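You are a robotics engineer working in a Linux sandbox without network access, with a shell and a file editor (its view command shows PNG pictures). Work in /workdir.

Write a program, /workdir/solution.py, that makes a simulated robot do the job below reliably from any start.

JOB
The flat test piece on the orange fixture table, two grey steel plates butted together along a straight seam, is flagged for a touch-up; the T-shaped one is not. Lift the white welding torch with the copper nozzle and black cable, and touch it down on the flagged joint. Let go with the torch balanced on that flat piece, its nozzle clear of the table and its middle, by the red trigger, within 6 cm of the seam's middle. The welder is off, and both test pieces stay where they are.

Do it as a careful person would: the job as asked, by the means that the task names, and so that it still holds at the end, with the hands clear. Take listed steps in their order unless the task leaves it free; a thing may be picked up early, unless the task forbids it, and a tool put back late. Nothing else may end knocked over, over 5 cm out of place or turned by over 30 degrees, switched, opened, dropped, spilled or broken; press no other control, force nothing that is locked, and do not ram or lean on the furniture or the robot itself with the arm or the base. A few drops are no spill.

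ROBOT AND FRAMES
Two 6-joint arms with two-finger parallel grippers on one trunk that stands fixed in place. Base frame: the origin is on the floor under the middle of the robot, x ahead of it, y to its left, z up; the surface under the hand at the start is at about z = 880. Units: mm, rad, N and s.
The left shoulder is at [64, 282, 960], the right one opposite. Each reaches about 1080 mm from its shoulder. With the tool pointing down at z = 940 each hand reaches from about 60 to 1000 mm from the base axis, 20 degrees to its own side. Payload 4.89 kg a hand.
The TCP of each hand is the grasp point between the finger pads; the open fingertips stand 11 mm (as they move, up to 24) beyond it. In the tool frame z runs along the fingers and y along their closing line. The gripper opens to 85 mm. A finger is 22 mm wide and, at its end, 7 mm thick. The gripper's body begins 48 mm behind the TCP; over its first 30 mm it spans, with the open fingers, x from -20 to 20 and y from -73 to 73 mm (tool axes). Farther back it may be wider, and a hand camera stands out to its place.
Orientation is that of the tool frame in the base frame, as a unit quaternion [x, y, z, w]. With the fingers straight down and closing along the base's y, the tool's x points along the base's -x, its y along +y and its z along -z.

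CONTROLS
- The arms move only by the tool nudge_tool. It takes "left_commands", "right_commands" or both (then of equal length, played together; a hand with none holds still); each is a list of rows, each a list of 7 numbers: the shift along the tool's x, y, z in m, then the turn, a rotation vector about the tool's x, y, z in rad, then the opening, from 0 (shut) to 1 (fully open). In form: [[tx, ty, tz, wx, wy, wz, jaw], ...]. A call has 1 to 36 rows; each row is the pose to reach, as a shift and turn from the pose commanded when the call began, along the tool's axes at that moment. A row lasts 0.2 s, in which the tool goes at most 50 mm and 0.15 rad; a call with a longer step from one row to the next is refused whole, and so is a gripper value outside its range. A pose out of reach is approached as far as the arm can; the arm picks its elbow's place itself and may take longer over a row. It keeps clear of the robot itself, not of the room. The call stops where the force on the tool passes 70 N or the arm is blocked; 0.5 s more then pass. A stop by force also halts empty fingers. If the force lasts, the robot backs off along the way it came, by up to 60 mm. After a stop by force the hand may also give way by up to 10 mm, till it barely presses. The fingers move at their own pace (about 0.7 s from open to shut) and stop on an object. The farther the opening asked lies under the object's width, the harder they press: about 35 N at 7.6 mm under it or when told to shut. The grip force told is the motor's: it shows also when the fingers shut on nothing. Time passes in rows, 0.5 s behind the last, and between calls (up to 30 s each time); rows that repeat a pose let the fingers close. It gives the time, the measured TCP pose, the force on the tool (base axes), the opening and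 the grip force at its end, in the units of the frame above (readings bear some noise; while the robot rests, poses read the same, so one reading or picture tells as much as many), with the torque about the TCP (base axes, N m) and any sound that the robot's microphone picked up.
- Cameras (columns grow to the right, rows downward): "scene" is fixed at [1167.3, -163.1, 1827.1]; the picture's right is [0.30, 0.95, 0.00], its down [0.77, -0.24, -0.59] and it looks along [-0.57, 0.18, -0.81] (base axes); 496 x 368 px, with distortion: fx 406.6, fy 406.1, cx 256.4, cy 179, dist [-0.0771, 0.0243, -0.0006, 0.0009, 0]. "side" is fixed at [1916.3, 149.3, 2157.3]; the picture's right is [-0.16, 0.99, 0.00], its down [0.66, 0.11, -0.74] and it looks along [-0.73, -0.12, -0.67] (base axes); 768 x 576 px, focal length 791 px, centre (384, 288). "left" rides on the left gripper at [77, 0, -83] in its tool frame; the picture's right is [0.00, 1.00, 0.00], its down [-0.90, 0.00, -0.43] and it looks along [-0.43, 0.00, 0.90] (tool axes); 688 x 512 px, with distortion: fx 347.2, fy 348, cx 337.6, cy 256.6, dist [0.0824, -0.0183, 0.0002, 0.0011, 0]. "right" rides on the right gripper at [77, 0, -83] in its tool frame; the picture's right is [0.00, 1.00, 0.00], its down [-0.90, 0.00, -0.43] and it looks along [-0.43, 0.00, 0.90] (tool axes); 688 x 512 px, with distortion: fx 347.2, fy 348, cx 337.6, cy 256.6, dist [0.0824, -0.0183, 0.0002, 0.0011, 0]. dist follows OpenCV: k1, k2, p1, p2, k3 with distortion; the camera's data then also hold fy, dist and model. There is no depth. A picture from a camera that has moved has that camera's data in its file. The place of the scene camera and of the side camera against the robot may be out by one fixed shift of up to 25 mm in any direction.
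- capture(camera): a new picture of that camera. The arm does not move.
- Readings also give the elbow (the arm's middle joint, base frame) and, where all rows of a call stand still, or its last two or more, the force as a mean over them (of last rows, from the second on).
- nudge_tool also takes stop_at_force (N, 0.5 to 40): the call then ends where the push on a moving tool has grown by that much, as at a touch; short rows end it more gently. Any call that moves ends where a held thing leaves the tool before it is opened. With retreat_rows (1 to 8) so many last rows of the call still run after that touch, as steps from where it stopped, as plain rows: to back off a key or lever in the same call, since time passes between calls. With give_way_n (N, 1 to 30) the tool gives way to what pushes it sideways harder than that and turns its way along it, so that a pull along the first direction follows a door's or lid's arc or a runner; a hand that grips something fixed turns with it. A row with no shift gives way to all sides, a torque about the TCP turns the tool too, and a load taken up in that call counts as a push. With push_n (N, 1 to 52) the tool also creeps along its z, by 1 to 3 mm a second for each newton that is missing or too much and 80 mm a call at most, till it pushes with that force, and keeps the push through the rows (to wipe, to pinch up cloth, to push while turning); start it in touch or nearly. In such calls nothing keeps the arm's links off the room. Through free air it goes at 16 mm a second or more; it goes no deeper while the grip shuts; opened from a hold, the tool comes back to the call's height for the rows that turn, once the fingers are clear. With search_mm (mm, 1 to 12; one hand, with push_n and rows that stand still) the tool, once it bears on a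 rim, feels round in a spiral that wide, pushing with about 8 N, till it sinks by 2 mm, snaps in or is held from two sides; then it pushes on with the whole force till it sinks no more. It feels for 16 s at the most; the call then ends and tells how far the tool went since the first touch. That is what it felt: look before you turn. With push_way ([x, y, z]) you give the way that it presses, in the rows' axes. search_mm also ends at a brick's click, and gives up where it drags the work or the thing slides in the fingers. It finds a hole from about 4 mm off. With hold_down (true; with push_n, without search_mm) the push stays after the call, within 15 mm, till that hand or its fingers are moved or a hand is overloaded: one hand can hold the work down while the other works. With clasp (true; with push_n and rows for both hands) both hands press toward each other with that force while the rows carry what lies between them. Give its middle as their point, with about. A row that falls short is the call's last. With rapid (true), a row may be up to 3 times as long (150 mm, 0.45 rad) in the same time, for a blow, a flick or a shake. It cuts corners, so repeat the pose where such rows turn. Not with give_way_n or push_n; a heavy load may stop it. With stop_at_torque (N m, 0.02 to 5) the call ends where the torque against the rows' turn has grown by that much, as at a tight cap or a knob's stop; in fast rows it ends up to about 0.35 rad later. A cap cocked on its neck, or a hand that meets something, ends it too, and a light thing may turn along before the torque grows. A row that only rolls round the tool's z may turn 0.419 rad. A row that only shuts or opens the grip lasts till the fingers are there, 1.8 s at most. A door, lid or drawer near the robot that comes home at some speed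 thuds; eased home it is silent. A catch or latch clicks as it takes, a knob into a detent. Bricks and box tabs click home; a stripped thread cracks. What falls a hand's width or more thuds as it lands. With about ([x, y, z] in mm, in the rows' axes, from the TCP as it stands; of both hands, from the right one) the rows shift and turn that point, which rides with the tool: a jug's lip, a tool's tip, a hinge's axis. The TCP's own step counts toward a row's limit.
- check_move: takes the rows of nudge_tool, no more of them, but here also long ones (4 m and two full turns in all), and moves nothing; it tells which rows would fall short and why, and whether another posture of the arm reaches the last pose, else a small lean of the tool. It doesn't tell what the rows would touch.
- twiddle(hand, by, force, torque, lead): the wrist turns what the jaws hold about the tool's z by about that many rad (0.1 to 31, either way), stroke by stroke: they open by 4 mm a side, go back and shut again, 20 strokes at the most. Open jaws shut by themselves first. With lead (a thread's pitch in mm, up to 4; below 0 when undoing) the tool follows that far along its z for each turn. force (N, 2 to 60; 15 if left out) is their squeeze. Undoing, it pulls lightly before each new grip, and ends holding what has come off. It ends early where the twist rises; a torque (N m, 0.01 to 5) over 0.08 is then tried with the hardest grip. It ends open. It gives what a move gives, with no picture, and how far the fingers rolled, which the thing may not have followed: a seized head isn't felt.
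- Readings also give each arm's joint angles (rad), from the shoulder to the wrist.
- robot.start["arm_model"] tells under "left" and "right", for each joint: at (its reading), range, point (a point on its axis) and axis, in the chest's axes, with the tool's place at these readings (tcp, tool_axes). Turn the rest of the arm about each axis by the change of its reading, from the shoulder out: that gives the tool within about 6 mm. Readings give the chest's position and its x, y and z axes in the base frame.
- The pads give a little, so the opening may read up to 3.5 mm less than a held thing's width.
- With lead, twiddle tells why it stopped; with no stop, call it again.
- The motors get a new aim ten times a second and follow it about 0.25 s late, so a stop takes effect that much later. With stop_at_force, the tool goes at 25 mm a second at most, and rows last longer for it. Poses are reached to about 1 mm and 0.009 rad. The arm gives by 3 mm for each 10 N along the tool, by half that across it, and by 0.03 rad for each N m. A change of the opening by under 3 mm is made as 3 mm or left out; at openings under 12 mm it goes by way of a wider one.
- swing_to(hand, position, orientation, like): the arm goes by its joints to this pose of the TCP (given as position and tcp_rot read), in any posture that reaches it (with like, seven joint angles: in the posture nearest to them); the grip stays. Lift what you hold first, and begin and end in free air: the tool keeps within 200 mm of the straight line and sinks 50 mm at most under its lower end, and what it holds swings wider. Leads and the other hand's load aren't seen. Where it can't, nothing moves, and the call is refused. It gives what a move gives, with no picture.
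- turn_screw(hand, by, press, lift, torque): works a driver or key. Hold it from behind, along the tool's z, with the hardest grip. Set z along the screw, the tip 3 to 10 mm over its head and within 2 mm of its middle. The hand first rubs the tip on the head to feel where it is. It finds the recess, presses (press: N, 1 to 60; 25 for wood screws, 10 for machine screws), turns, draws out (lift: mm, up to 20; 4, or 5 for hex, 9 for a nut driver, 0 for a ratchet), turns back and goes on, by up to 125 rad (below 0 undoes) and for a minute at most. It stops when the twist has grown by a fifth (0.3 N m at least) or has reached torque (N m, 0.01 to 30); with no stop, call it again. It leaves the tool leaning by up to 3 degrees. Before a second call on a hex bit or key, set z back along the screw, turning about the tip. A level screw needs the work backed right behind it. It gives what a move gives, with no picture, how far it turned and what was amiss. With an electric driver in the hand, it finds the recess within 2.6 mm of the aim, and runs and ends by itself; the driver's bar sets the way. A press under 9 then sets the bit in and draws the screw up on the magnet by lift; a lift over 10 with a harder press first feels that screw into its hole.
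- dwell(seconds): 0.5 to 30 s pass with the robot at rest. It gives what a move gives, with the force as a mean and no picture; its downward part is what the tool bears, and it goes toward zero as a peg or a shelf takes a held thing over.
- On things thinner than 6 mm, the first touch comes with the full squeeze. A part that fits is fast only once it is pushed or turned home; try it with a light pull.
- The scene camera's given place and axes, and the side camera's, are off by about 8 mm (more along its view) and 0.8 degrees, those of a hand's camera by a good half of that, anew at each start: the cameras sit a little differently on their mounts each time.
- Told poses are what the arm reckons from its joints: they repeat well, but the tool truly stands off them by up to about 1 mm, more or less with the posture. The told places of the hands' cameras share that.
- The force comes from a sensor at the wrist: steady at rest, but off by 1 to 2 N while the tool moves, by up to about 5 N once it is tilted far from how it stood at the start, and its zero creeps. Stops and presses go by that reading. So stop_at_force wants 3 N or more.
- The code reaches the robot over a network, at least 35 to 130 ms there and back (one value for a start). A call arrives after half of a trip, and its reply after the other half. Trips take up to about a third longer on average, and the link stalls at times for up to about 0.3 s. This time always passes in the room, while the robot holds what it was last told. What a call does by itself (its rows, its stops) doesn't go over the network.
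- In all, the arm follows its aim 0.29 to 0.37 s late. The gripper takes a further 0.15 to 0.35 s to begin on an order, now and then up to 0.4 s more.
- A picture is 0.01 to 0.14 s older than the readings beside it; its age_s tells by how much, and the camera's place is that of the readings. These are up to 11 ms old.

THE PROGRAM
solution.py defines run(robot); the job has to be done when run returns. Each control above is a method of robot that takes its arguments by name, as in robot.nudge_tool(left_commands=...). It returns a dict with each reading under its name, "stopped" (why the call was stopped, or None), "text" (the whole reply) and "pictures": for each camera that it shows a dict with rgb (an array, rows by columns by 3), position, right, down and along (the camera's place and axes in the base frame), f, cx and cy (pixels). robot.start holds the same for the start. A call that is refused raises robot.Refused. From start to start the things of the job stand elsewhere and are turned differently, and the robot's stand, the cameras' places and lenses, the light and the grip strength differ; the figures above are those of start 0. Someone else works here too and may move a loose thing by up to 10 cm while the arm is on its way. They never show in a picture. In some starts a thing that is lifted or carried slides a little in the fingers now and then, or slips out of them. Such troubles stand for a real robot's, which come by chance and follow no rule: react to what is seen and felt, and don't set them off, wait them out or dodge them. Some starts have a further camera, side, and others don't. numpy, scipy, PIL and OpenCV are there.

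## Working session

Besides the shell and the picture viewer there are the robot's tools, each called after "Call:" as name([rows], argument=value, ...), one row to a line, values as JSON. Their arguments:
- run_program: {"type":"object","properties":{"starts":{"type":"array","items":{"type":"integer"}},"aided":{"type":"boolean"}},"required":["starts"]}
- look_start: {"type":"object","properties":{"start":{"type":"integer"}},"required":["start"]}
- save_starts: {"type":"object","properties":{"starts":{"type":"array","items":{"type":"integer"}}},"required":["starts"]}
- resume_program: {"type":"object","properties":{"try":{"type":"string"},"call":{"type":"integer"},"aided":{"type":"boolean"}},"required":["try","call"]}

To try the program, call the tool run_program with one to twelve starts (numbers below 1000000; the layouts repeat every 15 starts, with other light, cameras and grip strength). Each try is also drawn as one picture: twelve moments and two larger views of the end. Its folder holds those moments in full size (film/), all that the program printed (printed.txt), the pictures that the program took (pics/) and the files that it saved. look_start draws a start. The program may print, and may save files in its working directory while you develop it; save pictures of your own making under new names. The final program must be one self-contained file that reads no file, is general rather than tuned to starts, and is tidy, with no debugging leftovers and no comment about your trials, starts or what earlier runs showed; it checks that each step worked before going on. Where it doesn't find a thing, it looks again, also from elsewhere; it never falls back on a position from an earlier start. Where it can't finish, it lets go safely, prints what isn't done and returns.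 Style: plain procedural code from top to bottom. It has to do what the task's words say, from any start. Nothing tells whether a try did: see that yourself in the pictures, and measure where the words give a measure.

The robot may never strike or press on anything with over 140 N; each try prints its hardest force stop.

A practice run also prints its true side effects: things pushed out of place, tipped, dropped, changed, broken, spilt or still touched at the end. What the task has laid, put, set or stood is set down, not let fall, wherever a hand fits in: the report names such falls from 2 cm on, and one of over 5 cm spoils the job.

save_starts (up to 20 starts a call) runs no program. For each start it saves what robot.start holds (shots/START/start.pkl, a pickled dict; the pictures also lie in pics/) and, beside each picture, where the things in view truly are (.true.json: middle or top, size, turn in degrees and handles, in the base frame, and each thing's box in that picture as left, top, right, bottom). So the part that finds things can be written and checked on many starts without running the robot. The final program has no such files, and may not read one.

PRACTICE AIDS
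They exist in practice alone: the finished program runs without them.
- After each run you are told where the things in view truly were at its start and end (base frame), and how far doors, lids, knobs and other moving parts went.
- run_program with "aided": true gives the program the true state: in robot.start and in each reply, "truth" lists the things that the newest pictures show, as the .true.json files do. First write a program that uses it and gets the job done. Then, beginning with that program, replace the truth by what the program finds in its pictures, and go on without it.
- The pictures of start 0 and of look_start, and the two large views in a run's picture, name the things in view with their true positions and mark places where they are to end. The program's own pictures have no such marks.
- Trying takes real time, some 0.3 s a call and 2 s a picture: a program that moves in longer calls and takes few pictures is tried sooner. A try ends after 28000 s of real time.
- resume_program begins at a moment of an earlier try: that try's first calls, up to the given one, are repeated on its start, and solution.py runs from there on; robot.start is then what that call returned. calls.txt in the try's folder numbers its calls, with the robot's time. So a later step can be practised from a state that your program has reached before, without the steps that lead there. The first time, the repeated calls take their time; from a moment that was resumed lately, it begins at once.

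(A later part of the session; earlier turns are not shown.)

```bash
cd /workdir && cat m_job.py dev.py
```

```text
# ---------------------------------------------------------------- finding things

def find_beam(robot):
    for eye in ((830, -430, 1220), (830, -250, 1220), (740, -330, 1230)):
        edge = beam_edge_in(look(robot, 'right', eye, tool(85)))
        if edge is not None:
            return edge
    raise RuntimeError('the beam was not found')


def find_piece(robot):
    """Middle of the flat piece's seam. Close looks from opposite sides cancel the camera's own offset."""
    for eye in ((430, 110, 1280), (540, 260, 1280), (400, -20, 1300), (420, 420, 1300)):
        for place, _, _ in plates_in(look(robot, 'left', eye, tool(0, -10))):
            close = [plate_near(look(robot, 'left', place + [-40, 0, 290] - 70 * ahead(yaw), tool(yaw)), place, 40)
                     for yaw in (85, -85)]
            if None not in close and close[0][2] + close[1][2] > 0:
                return (close[0][0] + close[1][0]) / 2
    raise RuntimeError('the flat test piece was not found')


def find_torch(robot, first):
    """The torch's pose, from pairs of views along the table, the pair nearest to first before the others."""
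    stations = [(765, -400), (620, -250), (480, -250), (520, -20), (700, -100)]
    for x, y in sorted(stations, key=lambda station: np.hypot(station[0] - first[0], station[1] + 200 - first[1])):
        torch, match = torch_in([look(robot, 'right', (x + dx, y - dx / 2, 1225), tool(85)) for dx in (65, -65)])
        note('torch', torch, match)
        if match > 0.33:
            return torch
    raise RuntimeError('the torch was not found')


# ---------------------------------------------------------------- the torch

def holds(hand):
    return 10 < now[hand + '_gripper_width'] < 46 and now[hand + '_finger_force'] > 5


def carrying(position, yaw, pitch=0.0):
    """The right hand's pose with the handle at position; far out, the wrist leans back to stay in reach."""
    stretch = np.hypot(position[0] - 60, position[1] + 420) + 0.25 * (position[2] - TABLE)
    return position, tool(yaw, GRIP_PITCH + pitch, np.clip((stretch - 925) / 4, 0, 12))


def pick_up(robot, torch, edge):
    # A last look from just above, in case it was moved meanwhile.
    yaw = torch[3]
    eye = torch[:3] - 150 * ahead(yaw) - 30 * aside(yaw) + 200 * UP
    picture = look(robot, 'right', eye, carrying(eye + 60 * aside(yaw), yaw, -15)[1])
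    if torch[2] < TABLE + 26:
        torch = np.array([*torch[:2], TABLE + 16, yaw, 0, 0])
    torch, match = fit_torch([picture], torch, [12, 12, 0.3, 4, 0.3, 1])
    note('close', torch, match)
    if match < 0.4:
        raise RuntimeError('the torch is no longer where it was seen')
    yaw = torch[3]
    grasp, axes = carrying(torch[:3] + 2 * ahead(yaw) + 8 * UP, yaw, torch[4])
    travel(robot, step=40, right=([(grasp + 50 * UP, axes)], 0.8))
    travel(robot, stop_at_force=20, right=([(grasp, axes)], 0.8))
    unloaded['right'] = force('right')
    if not 30 < set_jaws(robot, 'right', 0) < 44:
        set_jaws(robot, 'right', 0.8)
        raise RuntimeError('the fingers missed the handle')
    mark(robot, 'shut', 'right')
    # The nozzle droops as it leaves the table: turn it away from the beam so that it can't hook under it.
    nozzle = torch[:3] + torch_axes(torch) @ [-259, 65, 0]
    yaw += 3 if 0 < nozzle[0] - edge - BEAM_WIDTH < 45 else 0
    lift = [grasp + [3, 0, 10], grasp + [3, 0, 45], np.array([grasp[0] - 10, grasp[1], max(TABLE + 135, grasp[2] + 50)])]
    travel(robot, right=([carrying(p, yaw, torch[4] * share) for p, share in zip(lift, (1, 1, 0))], 0))


def hand_yaw(hand):
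    closing = pose(hand)[1][:, 1]
    return np.degrees(np.arctan2(-closing[0], closing[1]))


def to_bend(yaw):
    """From the handle to the set bend in the cable, which a resting torch has on top of a beam."""
    return 340 * ahead(yaw) + 58 * aside(yaw)


def draw_back(robot, edge):
    """Turns the torch into line with its cable, then pulls the cable in over the beams, clear of everything."""
    start, start_yaw = pose('right')[0], hand_yaw('right')
    bend = start + to_bend(start_yaw)
    end = np.array([min(edge - 252, 410), min(bend[1] - 210, 120), TABLE + 110])
    turned = np.array([bend[0] + 25, end[1] + to_bend(29)[1], TABLE + 165])
    way = []
    for u in np.arange(1, 6) / 5:
        yaw = start_yaw + (33 - start_yaw) * u
        way.append(carrying((bend + (turned - bend) * u - to_bend(yaw)) * [1, 1, 0] + turned[2] * UP, yaw))
    way += [carrying((way[-1][0] + end) / 2 + 15 * UP, 30), carrying(end, 29)]
    travel(robot, right=(way, 0))
    mark(robot, 'stage', 'right')


def grip_offset(robot):
    """How far toward the cable of the handle's middle the right hand has it."""
    position, yaw = pose('right')[0], hand_yaw('right')
    torch, match = fit_torch([snap(robot, 'right')], [*(position - 12 * UP), yaw, 4, 5], [9, 9, 4, 2, 4, 5])
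    note('hand', torch, match, (position - torch[:3]) @ ahead(yaw))
    if not holds('right'):
        raise RuntimeError('the torch has slipped out of the hand')
    return (position - torch[:3]) @ ahead(yaw) if match > 0.25 else 0.0


# ---------------------------------------------------------------- the cable

def take_cable(robot):
    """The left hand grips the cable LEAD mm behind its bend."""
    bend = pose('right')[0] + to_bend(hand_yaw('right'))
    x, y = bend[0] + LEAD, bend[1]
    pictures = []
    for sideways in ((110, 0), (220,), (330, -60)):
        pictures += [look(robot, 'left', (x - 215, y + dy, TABLE + 300), tool(0, CABLE_PITCH)) for dy in sideways]
        points, clear = cable_in(pictures, np.arange(x - 120, x + 41, 4.0), np.arange(y - 130, y + 330, 2.0),
                                 TABLE + np.arange(70, 210, 3.0))
        near = points[abs(points[:, 0] - x) <= 30]
        slope, place = np.polyfit(near[:, 0] - x, near, 1)
        note('cable', place, slope, clear)
        if clear < 0.75:
            continue
        axes = tool(np.degrees(np.arctan(slope[1])), CABLE_PITCH)
        travel(robot, step=40, left=([(place - 70 * axes[:, 2], axes)], 0.7))
        travel(robot, stop_at_force=20, left=([(place + 2 * UP, axes)], 0.7))
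        unloaded['left'] = force('left')
        if 12 < set_jaws(robot, 'left', 0) < 26:
            mark(robot, 'grip', None)
            return
        drop_hand(robot, 'left')
    raise RuntimeError('the cable was not caught')


def drop_hand(robot, hand):
    """Opens the hand just enough and draws it off what it held."""
    set_jaws(robot, hand, 0.52)
    set_jaws(robot, hand, 0.7)
    shift_hand(robot, hand, max(60, TABLE + 170 - pose(hand)[0][2]) * UP, 0.7)


def let_cable_go(robot):
    """Follows the cable's sideways pull till it is slack, so that it doesn't spring when it is let go."""
    along = ahead(hand_yaw('left'))
    for _ in range(4):
        pull = force('left') - unloaded['left']
        sideways = pull - (pull @ along) * along
        note('ease', pose('left')[0], pull)
        if np.linalg.norm(sideways) < 2:
            break
        shift_hand(robot, 'left', np.clip(5 * sideways, -20, 20) + 0.5 * (pull @ along) * along, 0)
    drop_hand(robot, 'left')


def lay_down(robot, piece, edge, offset):
    """Both hands swing torch and cable across; the left feeds the cable back and low over the beam, so that
    it lies there slack instead of arching up and tipping the torch on to its nozzle."""
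    q = Q
    side = min(q['side'], edge - 69 - piece[0])
    yaw = np.degrees(np.arccos((edge - 13 - piece[0] - side) / 355)) + q['dY']
    handle = piece + q['sc'] * ahead(yaw) + side * aside(yaw)
    start, start_yaw = pose('right')[0], hand_yaw('right')
    grip, grip_yaw = pose('left')[0], hand_yaw('left')
    over = np.array([handle[0] + q['ox'], min(handle[1] + q['oy'], 420), q['zo'] - 55])
    lead_from, lead_to = grip - start - to_bend(start_yaw), 0.97 * LEAD * ahead(q['phi']) + 55 * UP
    right, left = [], []
    for u in np.arange(1, 7) / 6:
        share = np.array([u, u, min(1, 2.5 * u)])
        place, turn = start + (over - start) * share, start_yaw + (yaw - start_yaw) * u
        right.append((place, tool(turn, GRIP_PITCH)))
        left.append((place + to_bend(turn) + lead_from + (lead_to - lead_from) * share,
                     tool(grip_yaw + (q['phi'] + q['lo'] - grip_yaw) * u, CABLE_PITCH)))
    travel(robot, right=(right, 0), left=(left, 0))
    mark(robot, 'over')
    offset = grip_offset(robot)
    hand, axes = handle + offset * ahead(yaw) + 32 * UP, tool(yaw, GRIP_PITCH, q['ro'])
    grip = (handle + to_bend(yaw) + q['k'] * LEAD * ahead(q['phi2'])) * [1, 1, 0] + (q['gz'] + 2) * UP
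    lead = tool(q['phi2'] + q['ly'], CABLE_PITCH + q['lp'], -q['tw'])
    travel(robot, right=([(hand + 30 * UP, axes)], 0), left=([(grip + 25 * UP, lead)], 0))
    travel(robot, step=8, right=([(hand, axes)], 0), left=([(grip, lead)], 0))
    mark(robot, 'down')


def bear_down(robot):
    """Lowers the right hand till what lies under the torch carries it, and a little more."""
    for _ in range(25):
        missing = 6 - (force('right') - unloaded['right'])[2]
        if missing < 2.5:
            return
        shift_hand(robot, 'right', -min(0.4 * missing, 6) * UP, 0)
    raise RuntimeError('the torch met nothing to rest on')


def fault_in_rest(robot, handle, yaw, piece):
    """What is wrong with the way the torch lies, or None."""
    centre = handle - 100 * ahead(yaw) - 25 * aside(yaw)
    pictures = [look(robot, 'right', centre * [1, 1, 0] + (TABLE + 245) * UP - back * aside(yaw), tool(yaw - 90))
                for back in (5, 105)]
    torch, match = fit_torch(pictures, [*handle[:2], TABLE + 25, yaw, 0, 0], [12, 12, 5, 5, 2, 6])
    plate = plate_near(pictures[0], piece, 120)
    note('rest', torch, match, plate and plate[0])
    if match < 0.3 or plate is None:
        return 'the torch is not seen on the flat piece'
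    middle, seat, nozzle, ring, tail = torch[:3] + np.array(
        [[-85, 30, 0], [-75, 0, -16.5], [-250, 57, -10], [-202, 16, -13], [80, 0, -13]]) @ torch_axes(torch).T
    note('  ', middle - plate[0], seat, [p[2] - seat[2] + 8 for p in (nozzle, ring, tail)])
    if np.linalg.norm((middle - plate[0])[:2]) > 50:
        return 'the torch lies too far from the seam'
    if min(nozzle[2], ring[2], tail[2]) - seat[2] + PIECE_TOP - TABLE < 3:
        return 'the torch touches the table'
    return None


def park(robot, hand):
    position, axes = pose(hand)
    aside_of_work = np.array([600, 620 if hand == 'left' else -330, 1200])
    travel(robot, step=40, **{hand: ([(position + max(0, 1080 - position[2]) * UP, axes), (aside_of_work, tool(0))], 1)})


def piece_again(robot, piece):
    """Looks past the held torch to see whether the piece was moved meanwhile."""
    for dx, dy in ((-40, 260), (40, 330)):
        eye = (piece[0] + dx, max(piece[1] + dy / 2, pose('right')[0][1] + dy), 1280)
        plate = plate_near(look(robot, 'left', eye, tool(0, -5)), piece, 130)
        note('again', plate and plate[0], plate and plate[2])
        if plate and np.linalg.norm(plate[0] - piece) < 20:
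            break
        if plate and plate[2] > -0.05:
            return plate[0]
    return piece


def clear_hands(robot):
    if holds('left'):
        let_cable_go(robot)
    park(robot, 'left')
    if not holds('right'):
        shift_hand(robot, 'right', max(0, 1060 - pose('right')[0][2]) * UP, 0.7)


def run(robot):
    now.update(robot.start)
    last_seen = np.array([900, -150])
    if now['time_s'] > 1:
        last_seen = pose('right')[0]
        clear_hands(robot)
    edge = find_beam(robot)
    piece = find_piece(robot)
    note('found', edge, piece)
    for _ in range(2):
        try:
            clear_hands(robot)
            if not holds('right'):
                pick_up(robot, find_torch(robot, last_seen), edge)
            draw_back(robot, edge)
            offset = grip_offset(robot)
            piece = piece_again(robot, piece)
            take_cable(robot)
            lay_down(robot, piece, edge, offset)
            bear_down(robot)
            mark(robot, 'press')
            let_cable_go(robot)
            mark(robot, 'Lup')
            park(robot, 'left')
            last_seen, yaw = pose('right')[0], hand_yaw('right')
            drop_hand(robot, 'right')
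            mark(robot, 'free')
            fault = fault_in_rest(robot, last_seen, yaw, piece)
        except (RuntimeError, robot.Refused) as trouble:
            fault, last_seen = str(trouble), pose('right')[0]
        note('fault', fault)
        if fault is None:
            break
    park(robot, 'right')


Q = dict(dY=7, sc=72, side=15, ox=-80, oy=90, phi=12, lo=0, zo=1090, phi2=0, k=1.0, gz=982, ly=0, lp=-9, tw=0, ro=3)


# ---- development wrapper
import pickle as _pk
LOG=open('log.txt','w'); REC=[]; TR={}
def log(*a): print(*a,file=LOG,flush=True)
def _f(v,n=0): return ','.join(f'{x:.{n}f}' for x in np.atleast_1d(v))
def true_torch(T):
    if not all('welding torch'+k in T for k in ('',' nozzle',' trigger')): return None
    t=T['welding torch']; H=np.array(t['handles'][0],float); N=np.array(T['welding torch nozzle']['centre'],float); g=T['welding torch trigger']
    A=np.array([[-228,40,0],[-85.5,29.6,0],[0,-300,0.]]); Bv=np.array([N-H,np.array(t['centre'])-H,300*np.array(g['axis'])*np.sign(np.array(g['axis'])@aside(t['yaw']+130))])
    Q=Rotation.align_vectors(Bv,A,weights=[1,.01,1])[0].as_matrix(); a=Q[:,0]; l=-Q[:,1]
    return dict(H=H,Q=Q,N=N,mid=np.array(t['centre'],float),ypr=np.degrees([np.arctan2(a[1],a[0]),np.arcsin(a[2]),-np.arcsin(l[2])]),clr=(H-252*a-57*l)[2]-890)
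class Spy:
    def __init__(s,r): s.r=r; s.start=r.start; s.Refused=r.Refused; s.n=0; s.see(r.start)
    def see(s,r):
        T={t['name']:t for t in r.get('truth',[])}; TR.update(T); return T
    def __getattr__(s,k):
        def f(**a):
            r=getattr(s.r,k)(**a); s.n+=1
            e=dict(n=s.n,call=k,args=a,r={q:v for q,v in r.items() if q not in ('pictures','truth')})
            if k=='capture': e['T']=s.see(r); e['torch']=true_torch(e['T'])
            REC.append(e); _pk.dump(REC,open('rec.pkl','wb'))
            if r.get('stopped'): log('STOP',s.n,r['stopped'][:100])
            return r
        return f
def mark(robot,tag,cam='scene'):
    s=f'{tag:6s} c{robot.n} t{now["time_s"]:.0f}'
    for h in ('right','left'):
        if now[h+'_gripper_width']<50: s+=f' {h[0].upper()} {_f(pose(h)[0])} w{now[h+"_gripper_width"]:.0f} F {_f(force(h),1)}'
    REC[-1]['tag']=tag
    if 'truth' in robot.start and cam:
        robot.capture(camera=cam); REC[-1]['tag']=tag+'_'; t=REC[-1]['torch']
        if t:
            s+=f" T {_f(t['H'])} ypr {_f(t['ypr'],1)} clr {t['clr']:.0f} nz {t['N'][2]:.0f}"
            if now['right_gripper_width']<50: d=t['Q'].T@(pose('right')[0]-t['H']); s+=f" s{d[0]:.0f} sag{d[2]:.0f} g{now['right_finger_force']:.0f}"
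            if t['H'][2]<915 and t['H'][0]<680: s+=f" d {np.linalg.norm(t['mid']-TR['butt joint test piece']['centre']-[0,0,7]):.0f}"
    log(s)
_run=run
def run(robot): _run(Spy(robot))
def note(*a): log(*[_f(x,2 if np.abs(x).max()<2 else 0) if isinstance(x,(np.ndarray,list,float,np.floating)) else x for x in a])
```

```bash
cd /workdir && cat m_see.py m_torch.py m_more.py; cat s4.py; cat s4.txt | tail -30
```

```text
# ---------------------------------------------------------------- pictures

def sample(picture, points):
    """Logarithm of the colour at which the picture shows each point; NaN out of view or behind a finger."""
    if 'log' not in picture:
        picture['log'] = np.log(cv2.GaussianBlur(picture['rgb'].astype('f4'), (0, 0), 0.7) + 12)
        v, u = np.indices(picture['rgb'].shape[:2])
        picture['log'][(v > picture['cy'] + 45) & (abs(u - picture['cx']) > 95)] = np.nan
    ray = points - picture['position']
    depth = np.maximum(ray @ picture['along'], 1e-3)
    x, y = (np.clip(ray @ picture[axis] / depth, -1.4, 1.4) for axis in ('right', 'down'))
    k1, k2, p1, p2, k3 = picture.get('dist', np.zeros(5))
    r2 = x * x + y * y
    gain = 1 + r2 * (k1 + r2 * (k2 + r2 * k3))
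    u = (x * gain + 2 * p1 * x * y + p2 * (r2 + 2 * x * x)) * picture['f'] + picture['cx']
    v = (y * gain + p1 * (r2 + 2 * y * y) + 2 * p2 * x * y) * picture.get('fy', picture['f']) + picture['cy']
    u, v = (c.astype('f4').reshape(-1, c.shape[-1]) for c in (u, v))
    colours = cv2.remap(picture['log'], u, v, cv2.INTER_LINEAR, borderValue=(np.nan,) * 3)
    return colours.reshape(points.shape)


def plane(xs, ys, z):
    return np.stack(np.broadcast_arrays(xs[:, None], ys[None, :], float(z)), axis=-1)


def greyness(colours):
    """1 on bare steel, 0 on the orange table."""
    return np.clip((colours[..., 2] - colours[..., 0] + 0.9) / 0.5, 0, 1)


def plates_in(picture):
    """The test pieces in the picture, the flattest first: middle, yaw and flatness (above 0 for a butt joint)."""
    xs, ys = picture['position'][0] + np.arange(-220, 330, 2.0), picture['position'][1] + np.arange(-400, 400, 2.0)
    grey = np.nan_to_num(greyness(sample(picture, plane(xs, ys, PIECE_TOP))), nan=0.5)
    patch = plane(np.arange(-80, 81, 2.0), np.arange(-80, 81, 2.0), 0)
    yaws, fits = np.arange(0, 180, 3), []
    for yaw in yaws:
        outside = np.maximum(abs(patch @ ahead(yaw)) - PIECE[0] / 2, abs(patch @ aside(yaw)) - PIECE[1] / 2)
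        plate, rim = (outside < 0) & (outside > -12), (outside >= 0) & (outside < 12)
        fits.append(cv2.filter2D(grey, -1, plate / plate.sum() - rim / rim.sum()))
    fit = np.max(fits, axis=0)
    found = []
    for i, j in np.argwhere((fit == maximum_filter(fit, 41)) & (fit > 0.5)):
        middle, yaw = np.array([xs[i], ys[j], PIECE_TOP]), yaws[np.argmax([f[i, j] for f in fits])]
        across = plane(np.arange(-35, 36.0), np.arange(-32, 33.0), 0) @ np.array([ahead(yaw), aside(yaw), UP])
        profile = np.median(np.nan_to_num(sample(picture, middle + across)[..., 1]), axis=0)
        # A butt joint is an even face with one thin dark line; an upright plate shades a broad band.
        face = median_filter(profile, 11)
        found.append((middle, yaw, (face - profile)[26:39].max() - np.ptp(face)))
    return sorted(found, key=lambda plate: -plate[2])


def plate_near(picture, place, distance):
    return next((plate for plate in plates_in(picture) if np.linalg.norm(plate[0] - place) < distance), None)


# The torch in its own frame: origin in the middle of the handle, x toward the cable, y toward the
# trigger's side. Each part is a rod: its two ends, its radius and the colour that sets it off.
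LIGHT, DARK, RED, METAL = (0, 0, 1), (-1, 0, 0), (1.5, -1.5, 0), (0.8, -1.6, 0.8)
PARTS = [((-78, 0), (-15, 0), 18.5, LIGHT), ((-5, 0), (50, 0), 17.5, LIGHT), ((62, 0), (80, 0), 13, DARK),
         ((-103, 0), (-87, 0), 15, DARK), ((-170, 0), (-128, 0), 9, LIGHT), ((-204, 18), (-200, 15), 13, DARK),
         ((-244, 53), (-214, 28), 11, METAL), ((-64, 27), (-27, 27), 4.5, RED)]
# Where along the handle one colour gives way to the next: place, colour, side on which it lies.
JOINTS = [(-83, LIGHT, 1), (58, LIGHT, -1), (-107, DARK, 1)]


def torch_axes(poses):
    """A torch pose is x, y, z, yaw, pitch (nozzle down) and roll (trigger up)."""
    return Rotation.from_euler('ZYX', poses[..., 3:] * [1, -1, 1], degrees=True).as_matrix()


def torch_match(pictures, poses, gap, spacing):
    """How well the torch's outline at each pose is borne out, by colours gap mm to either side of it."""
    centres, directions, radii, colours = [], [], [], []
    for start, end, radius, colour in PARTS:
        start, end = np.array([*start, 0.0]), np.array([*end, 0.0])
        length = np.linalg.norm(end - start)
        count = 1 + int(length / spacing)
        centres += [start + (end - start) * (i + 0.5) / count for i in range(count)]
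        directions, radii, colours = (directions + [(end - start) / length] * count,
                                      radii + [radius] * count, colours + [colour] * count)
    centres += [np.array([s, 0.0, 0.0]) for s, _, _ in JOINTS]
    directions += [np.array([1.0, 0.0, 0.0])] * len(JOINTS)
    axes = torch_axes(poses).transpose(0, 2, 1)
    centres, directions = poses[:, None, :3] + np.array(centres) @ axes, np.array(directions) @ axes
    radii, n = np.array(radii)[:, None], len(radii)
    total = 0
    for picture in pictures:
        normal = np.cross(directions, centres - picture['position'])
        normal /= np.linalg.norm(normal, axis=-1, keepdims=True)
        front = np.cross(directions, normal)
        step = []
        for side in (-1, 1):
            inner = sample(picture, centres[:, :n] + side * normal[:, :n] * np.maximum(radii - gap, 0))
            outer = sample(picture, centres[:, :n] + side * normal[:, :n] * (radii + gap))
            step.append(((inner - outer) * colours).sum(-1))
            face = centres[:, n:] + 13 * front[:, n:] + 5 * side * normal[:, n:]
            reach = directions[:, n:] * np.array([[way * gap] for _, _, way in JOINTS])
            step.append(((sample(picture, face + reach) - sample(picture, face - reach)) * [c for _, c, _ in JOINTS]).sum(-1))
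        step = np.nan_to_num(np.tanh(1.5 * np.concatenate(step, axis=1)))
        weights = np.tile([1.0] * n + [n / 12] * len(JOINTS), 2)
        total = total + step @ weights / weights.sum()
    return total / len(pictures)


def fit_torch(pictures, guess, spread):
    """Narrows a cloud of poses around the guess down to the best match; gives that pose and its match."""
    rng = np.random.default_rng(0)
    mean, cover = np.array(guess, float), np.diag(np.square(spread))
    for gap in np.geomspace(7, 1.5, 16):
        poses = rng.multivariate_normal(mean, cover, 400)
        match = torch_match(pictures, poses, gap, 7)
        best = poses[np.argsort(match)[-40:]]
        cover = 0.35 * cover + 0.65 * (best - mean).T @ (best - mean) / len(best)
        mean = best.mean(axis=0)
    return mean, torch_match(pictures, mean[None], 3, 7)[0]


def torch_in(pictures):
    """The torch's pose from a search of all that the pictures show, and its match."""
    spots = []
    for z in TABLE + np.array([20, 55, 90]):
        grid = plane(np.arange(300, 1150, 3.0), np.arange(-500, 550, 3.0), z)
        blue = [np.nan_to_num(sample(p, grid)[..., 2], nan=4) for p in pictures]
        light = np.mean([cv2.blur(b, (9, 9)) - cv2.blur(b, (31, 31)) for b in blue], axis=0)[::3, ::3]
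        spots += list(grid[::3, ::3][light >= np.sort(light, axis=None)[-250]])
    poses = np.array([[*spot, yaw, 0, 0] for spot in spots for yaw in range(-20, 160, 5)])
    match = np.concatenate([torch_match(pictures, part, 8, 25) for part in np.array_split(poses, 10)])
    fits = []
    for _ in range(4):
        guess = poses[match.argmax()]
        fits.append(fit_torch(pictures, guess, [8, 8, 14, 3, 4, 8]))
        match[np.linalg.norm(poses[:, :2] - guess[:2], axis=1) < 40] = -1
    return max(fits, key=lambda fit: fit[1])


def beam_edge_in(picture):
    """The x at which the nearer beam begins, from a picture taken beyond it; None where it doesn't show."""
    xs, ys = picture['position'][0] + np.arange(-320, -40, 2.0), picture['position'][1] + np.arange(30, 180, 3.0)
    grey = np.nan_to_num(greyness(sample(picture, plane(xs, ys, BEAM_TOP))), nan=0.5)
    steel = np.quantile(grey, 0.3, axis=1)
    rise = np.array([steel[i:i + 15].mean() - steel[i - 20:i].mean() for i in range(20, len(xs) - 15)])
    return xs[20 + rise.argmax()] - 4 if rise.max() > 0.6 else None


def cable_in(pictures, xs, ys, zs):
    """Follows a dark round cable along x through the given box: its points, and how clearly they show."""
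    clear = np.zeros((len(xs), len(ys), len(zs)))
    for picture in pictures:
        for k, z in enumerate(zs):
            colours = sample(picture, plane(xs, ys, z))
            tint = 1 - np.exp(-np.ptp(colours, axis=-1))
            shade = colours.max(axis=-1) + 1.5 * tint
            flank = np.minimum(np.roll(shade, 7, axis=1), np.roll(shade, -7, axis=1))
            core = np.mean([np.roll(shade, i, axis=1) for i in range(-3, 4)], axis=0)
            clear[..., k] += np.nan_to_num(np.tanh(flank - core) - 0.5 * np.clip(tint - 0.15, 0, 0.3))
    best = [clear[0]]
    for layer in clear[1:]:
        best.append(layer + np.maximum(maximum_filter(best[-1], (5, 1)), maximum_filter(best[-1], (5, 3)) - 0.15))
    js, ks = np.indices(clear[0].shape)
    j, k = np.unravel_index(best[-1].argmax(), js.shape)
    points, seen = [], []
    for i in reversed(range(len(xs))):
        near = np.where((abs(js - j) <= 2) & (abs(ks - k) <= 1), best[i] - 0.15 * (ks != k), -np.inf)
        j, k = np.unravel_index(near.argmax(), js.shape)
        points.append((xs[i], ys[j], zs[k]))
        seen.append(clear[i, j, k])
    return np.array(points), np.mean(seen)


from rod import *
import sys,pickle,json
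from srch import PCS,fmt
OFF={i:(0,0) for i in (0,7,10,13)}; OFF.update({1:(-50,0),2:(0,-50),5:(0,-50),6:(0,-50),14:(0,-50),3:(0,-100),8:(0,-100),11:(0,-100),4:(-50,-100),9:(-50,-50),12:(50,-50)})
P=json.load(open(os.environ.get('PAR','par3.json'))); P.update(hw=6.)
ENS=[P,{**P,'mu':P['mu']*1.3,'w':P['w']*.9,'z6':P['z6']+6,'zb':P['zb']+15},{**P,'mu':P['mu']*.75,'xe':P['xe']-15}]
def stage(L,P):
    pc=PCS[L]; r=Rod(pc,**P); r.settle(); r.KR=np.full(3,1e5); r.TR=np.full(3,1e4); r.right=(r.p.copy(),r.R[0].copy()); r.off=np.r_[OFF[L],0.]
    for p,y,pi,ro in [((918,-85,938),82,8,2),((903,-85,1002),82,10,3),((835,-65,1033),55,4,6),((740,-35,1033),40,2,8),((600,20,1023),31,4,9),((410-max(r.off[0],0),max(30,40-r.off[1]),977),28.8,8,10)]: r.move((p,tor(y,pi,ro)),step=25)
    r.pc=np.r_[pc,888.]; return r
def low(r): return ((r.p+r.tv@r.R[0].T)[:,2]-r.tr-880)[:-5].min()
def val(r): return min(r.clear(),low(r)*2.5)
def margins(r):
    out=[]
    for k in range(3):
        q=copy.deepcopy(r)
        if k!=1: q.W[10]-=(1.3,0,.7)[k]; q.Wafter=q.W[::-1].cumsum()[::-1]-q.W
        if k==1: q.c[0]=q.c[0]+np.r_[0,-9,0]@B0
        if k==2: q.P={**q.P,'mu':q.P['mu']*.6,'mut':.2}
        q.settle(4); out.append(val(q))
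    return np.array(out)
X1=np.array([1.,0,0]); Y1=np.array([0,1.,0])
def reach(p,col,pitch): return max(0,np.hypot(p[0]-60,p[1]-col)-(922+4.3*(pitch-12)-.36*(p[2]-1000)))
def lay(r,q,v=False):
    r=copy.deepcopy(r); pc=r.pc; side=min(q['side'],593-pc[0]); Y=np.degrees(np.arccos((649-pc[0]-side)/355))+q['dY']; H0=r.p.copy(); Y0=29; l=q['l']; tb=lambda y:340*ax(y)+58*lat(y)
    X=r.nodes(); j=np.interp((H0+tb(Y0))[0]+l,X[6:25,0],r.u[6:25]); r.grab(j); G0,Q,m=r.left; l=G0[0]-(H0+tb(Y0))[0]
    a=Q@r.d[m]; ly0=np.degrees(np.arctan2(a[1],a[0]))
    def hand(y,p,t): return rv(UP*np.radians(y))@rv(-Y1*np.radians(p))@rv(X1*np.radians(t))@rv(-UP*np.radians(ly0))@Q
    H=pc+q['sc']*ax(Y)+side*lat(Y); O=np.array([H[0]+q['ox'],min(H[1]+q['oy'],420-r.off[1]),q['zo']-70]); lf=G0-H0-tb(Y0); lt=q['ko']*l*ax(q['phi'])+(q['dz']+15)*UP; pen=0
    for u in (1/3,2/3,1):
        sh=np.array([u,u,min(1,2.5*u)]); Hu=H0+(O-H0)*sh; Yu=Y0+(Y+q['oY']-Y0)*u; Gu=Hu+tb(Yu)+lf+(lt-lf)*sh
        r.move((Hu,tor(Yu,8+(q['dz']+15)/12*u,10)),(Gu,hand(ly0+(q['phi']+q['lo']-ly0)*u,q['lpo']*u,0)),step=28); pen+=reach(Gu+r.off,420,26+q['lpo']*u)
    v and print(r.say('over'))
    pk=max(np.abs(r.wr()[1][2]),np.linalg.norm(r.wr('left')[0])/22)
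    G=H+tb(Y)+l*q['k']*ax(q['phi2']); G[2]=q['gz']+25; H[2]=937; L=hand(q['phi2']+q['ly'],q['lp'],q['tw']); pen+=reach(G+r.off,420,26+q['lp'])
    r.move((H.copy(),tor(Y,7,10-q['ro'])),(G.copy(),L),step=25); H[2]=905; G[2]-=25
    r.move((H.copy(),tor(Y,0,10-q['ro'])),(G,L),step=15); v and print(r.say('down'),'G',G.round()); pk=max(pk,np.abs(r.wr()[1][2]),np.linalg.norm(r.wr('left')[0])/20)
    r.left=None; r.settle(3); F,M=r.wr(); v and print(r.say('Lrel')); pk=max(pk,abs(M[2]))
    r.right=None; r.settle(5)
    mid=r.p+r.R[0]@(np.array([-85.5,-29.6,0])@B0); I,Bx,N=r.con; X=r.nodes(); i=np.argmax(X[:,0]>1320)
    return dict(clr=val(r),mg=margins(r) if val(r)>1 else np.full(3,val(r)-4),dist=np.linalg.norm(mid-pc),ypr=r.pose(),Mz=M[2]*100,kink=X[10],top=X[:30,2].max(),beam=10*N[(I>0)&(Bx==1)].sum(),moved=np.linalg.norm(r.p-H),pk=pk*100,pen=pen,G=G,ye=np.interp(1320,X[i-1:i+1,0],X[i-1:i+1,1]))
Q0=dict(dY=7,sc=72,side=15,l=240,ox=-80,oy=90,oY=0,phi=12,ko=.97,dz=55,lo=0,lpo=0,zo=1090,phi2=0,k=1.,gz=982,ly=0,lp=-9,tw=0,ro=3)
RG=dict(dY=(-4,24),sc=(60,85),side=(0,25),l=(150,270),ox=(-150,30),oy=(-40,220),oY=(-15,15),phi=(-15,45),dz=(0,70),lo=(-20,35),lpo=(-15,20),zo=(1060,1130),phi2=(-20,35),k=(.85,1.15),gz=(950,1020),ly=(-25,30),lp=(-25,25),tw=(-50,50),ro=(-8,8))
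def score(o): return o['clr']*.2+o['mg'].min()*.4+o['mg'].mean()*.4-max(0,o['dist']-45)*.5-o['moved']*.15-max(0,o['pk']-110)*.1-max(0,o['ypr'][1])*.5-o['pen']*.15-max(0,o['top']-1000)*.03
ST={}
def ev(a):
    L,e,q=a
    if (L,e) not in ST: ST[L,e]=stage(L,ENS[e])
    try: return lay(ST[L,e],{**Q0,**q})
    except Exception as e: return None
if __name__=='__main__':
    from multiprocessing import Pool
    rng=np.random.default_rng(1)
    with Pool(2) as p:
        for L in map(int,sys.argv[1].split(',')):
            O=p.map(ev,[(L,e,Q0) for e in (0,1)]); print(L,PCS[L],'now',*[f'\n   {score(o):.1f} '+fmt(o) for o in O],flush=True)
            K=list(RG); lo,hi=np.array([RG[k] for k in K]).T; al=[]; X=rng.random((60,len(K)))
            for g in range(int(sys.argv[2])):
                Q=[dict(zip(K,lo+(hi-lo)*x)) for x in X]; O=p.map(ev,[(L,e,q) for q in Q for e in (0,1)]); al+=[((score(a)+score(b))/2,x,q,a,b) for x,q,a,b in zip(X,Q,O[::2],O[1::2]) if a and b]
                al.sort(key=lambda a:-a[0]); X=np.clip([np.mean([al[rng.integers(10)][1] for _ in range(2)],0)+rng.normal(0,.14,len(K)) for _ in range(30)],0,1)
            pickle.dump(al,open(f'/tmp/s4_{L}.pkl','wb'))
            for a in al[:1]: print(f'  {a[0]:.1f}',fmt({k:v*(100 if k=='k' else 1) for k,v in a[2].items()}),'\n   ->',fmt(a[3]),'\n   ->',fmt(a[4]),flush=True)
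            X=np.array([a[1] for a in al[:20]]); print(f'  top20 {al[19][0]:.1f}',' '.join(f'{k}={m*(100 if k=="k" else 1):.0f}±{s*(100 if k=="k" else 1):.0f}' for k,m,s in zip(K,lo+(hi-lo)*X.mean(0),(hi-lo)*X.std(0))),flush=True)
13 (503, 180) now 
   6.2 clr=12 mg=7,5,8 dist=25 ypr=72,-1,-7 Mz=-24 kink=706,547,978 top=1023 beam=30 moved=2 pk=83 pen=0 G=896,560,982 ye=497 
   2.2 clr=10 mg=7,3,2 dist=25 ypr=72,-1,-7 Mz=-35 kink=714,531,992 top=1053 beam=41 moved=3 pk=99 pen=0 G=903,560,982 ye=468
  11.7 dY=10 sc=80 side=15 l=229 ox=30 oy=126 oY=-13 phi=25 dz=29 lo=12 lpo=1 zo=1108 phi2=-6 k=114 gz=964 ly=-12 lp=-11 tw=-2 ro=1 
   -> clr=14 mg=12,11,11 dist=24 ypr=74,-1,-2 Mz=-47 kink=712,546,978 top=1005 beam=53 moved=4 pk=57 pen=0 G=909,549,964 ye=520 
   -> clr=15 mg=14,14,12 dist=24 ypr=74,-1,-0 Mz=-58 kink=715,545,976 top=993 beam=75 moved=3 pk=72 pen=4 G=917,548,964 ye=513
  top20 10.3 dY=7±1 sc=75±5 side=15±3 l=227±20 ox=-24±31 oy=77±49 oY=-7±4 phi=20±8 dz=37±11 lo=11±10 lpo=-2±7 zo=1106±11 phi2=-6±4 k=108±4 gz=957±8 ly=-18±7 lp=-14±7 tw=-2±18 ro=5±3
2 (545, 108) now 
   0.7 clr=7 mg=1,1,2 dist=24 ypr=79,-0,-8 Mz=-27 kink=716,467,1004 top=1051 beam=28 moved=3 pk=95 pen=0 G=890,507,982 ye=432 
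   3.8 clr=10 mg=8,4,5 dist=25 ypr=79,-1,-8 Mz=-30 kink=711,482,990 top=1051 beam=45 moved=2 pk=115 pen=0 G=898,507,982 ye=457
  10.7 dY=9 sc=79 side=10 l=213 ox=-1 oy=131 oY=-15 phi=25 dz=22 lo=19 lpo=20 zo=1102 phi2=-3 k=110 gz=971 ly=28 lp=-9 tw=24 ro=-5 
   -> clr=14 mg=14,9,12 dist=28 ypr=79,-1,-3 Mz=-50 kink=709,495,980 top=1014 beam=45 moved=4 pk=59 pen=0 G=899,505,971 ye=518 
   -> clr=15 mg=14,10,13 dist=29 ypr=79,-1,-2 Mz=-52 kink=710,495,980 top=1009 beam=44 moved=4 pk=75 pen=0 G=908,504,971 ye=507
  top20 8.9 dY=8±1 sc=76±3 side=11±6 l=225±26 ox=-12±23 oy=111±36 oY=-10±4 phi=31±7 dz=33±11 lo=13±10 lpo=6±5 zo=1113±12 phi2=-1±6 k=109±4 gz=982±9 ly=8±10 lp=-11±6 tw=23±17 ro=-2±2
14 (481, 78) now 
   1.5 clr=13 mg=5,9,-3 dist=26 ypr=68,-0,-1 Mz=-39 kink=719,412,993 top=1026 beam=33 moved=3 pk=83 pen=0 G=900,445,982 ye=426 
   3.9 clr=14 mg=13,12,-3 dist=26 ypr=69,-0,-0 Mz=-29 kink=717,416,985 top=1011 beam=43 moved=2 pk=109 pen=0 G=908,445,982 ye=421
  11.6 dY=3 sc=73 side=6 l=226 ox=-6 oy=107 oY=-7 phi=29 dz=44 lo=27 lpo=20 zo=1087 phi2=0 k=90 gz=954 ly=15 lp=-3 tw=17 ro=-5 
   -> clr=13 mg=12,7,13 dist=31 ypr=66,-0,-2 Mz=8 kink=706,442,976 top=1014 beam=18 moved=1 pk=94 pen=0 G=902,431,954 ye=508 
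   -> clr=15 mg=15,14,15 dist=32 ypr=69,-0,2 Mz=57 kink=713,426,968 top=989 beam=45 moved=3 pk=77 pen=0 G=910,431,954 ye=501
  top20 8.8 dY=4±1 sc=70±2 side=9±5 l=244±18 ox=2±27 oy=155±29 oY=-9±4 phi=36±6 dz=44±12 lo=14±6 lpo=17±4 zo=1102±9 phi2=11±5 k=95±3 gz=978±11 ly=4±8 lp=-2±10 tw=12±19 ro=-3±2
7 (562, 271) now 
   -2.2 clr=8 mg=4,3,-0 dist=24 ypr=83,-1,-11 Mz=-7 kink=709,646,987 top=1040 beam=39 moved=1 pk=145 pen=0 G=886,676,982 ye=496 
   -15.5 clr=5 mg=1,0,0 dist=24 ypr=83,-0,-11 Mz=-21 kink=723,614,1012 top=1057 beam=37 moved=1 pk=257 pen=0 G=894,676,982 ye=424
  6.0 dY=8 sc=83 side=2 l=266 ox=-57 oy=76 oY=-8 phi=-15 dz=29 lo=22 lpo=-1 zo=1092 phi2=22 k=88 gz=972 ly=-19 lp=14 tw=-50 ro=-5 
   -> clr=9 mg=8,6,7 dist=32 ypr=82,-2,-10 Mz=-10 kink=711,650,988 top=1037 beam=44 moved=3 pk=75 pen=0 G=878,773,972 ye=498 
   -> clr=9 mg=9,7,9 dist=32 ypr=82,-2,-10 Mz=-6 kink=709,654,984 top=1031 beam=47 moved=3 pk=98 pen=0 G=883,775,972 ye=491
  top20 4.6 dY=8±1 sc=79±4 side=12±5 l=263±8 ox=-34±27 oy=92±48 oY=-10±3 phi=-0±9 dz=33±10 lo=8±6 lpo=4±5 zo=1095±12 phi2=15±7 k=97±5 gz=981±15 ly=2±10 lp=5±6 tw=-24±13 ro=-5±2
```

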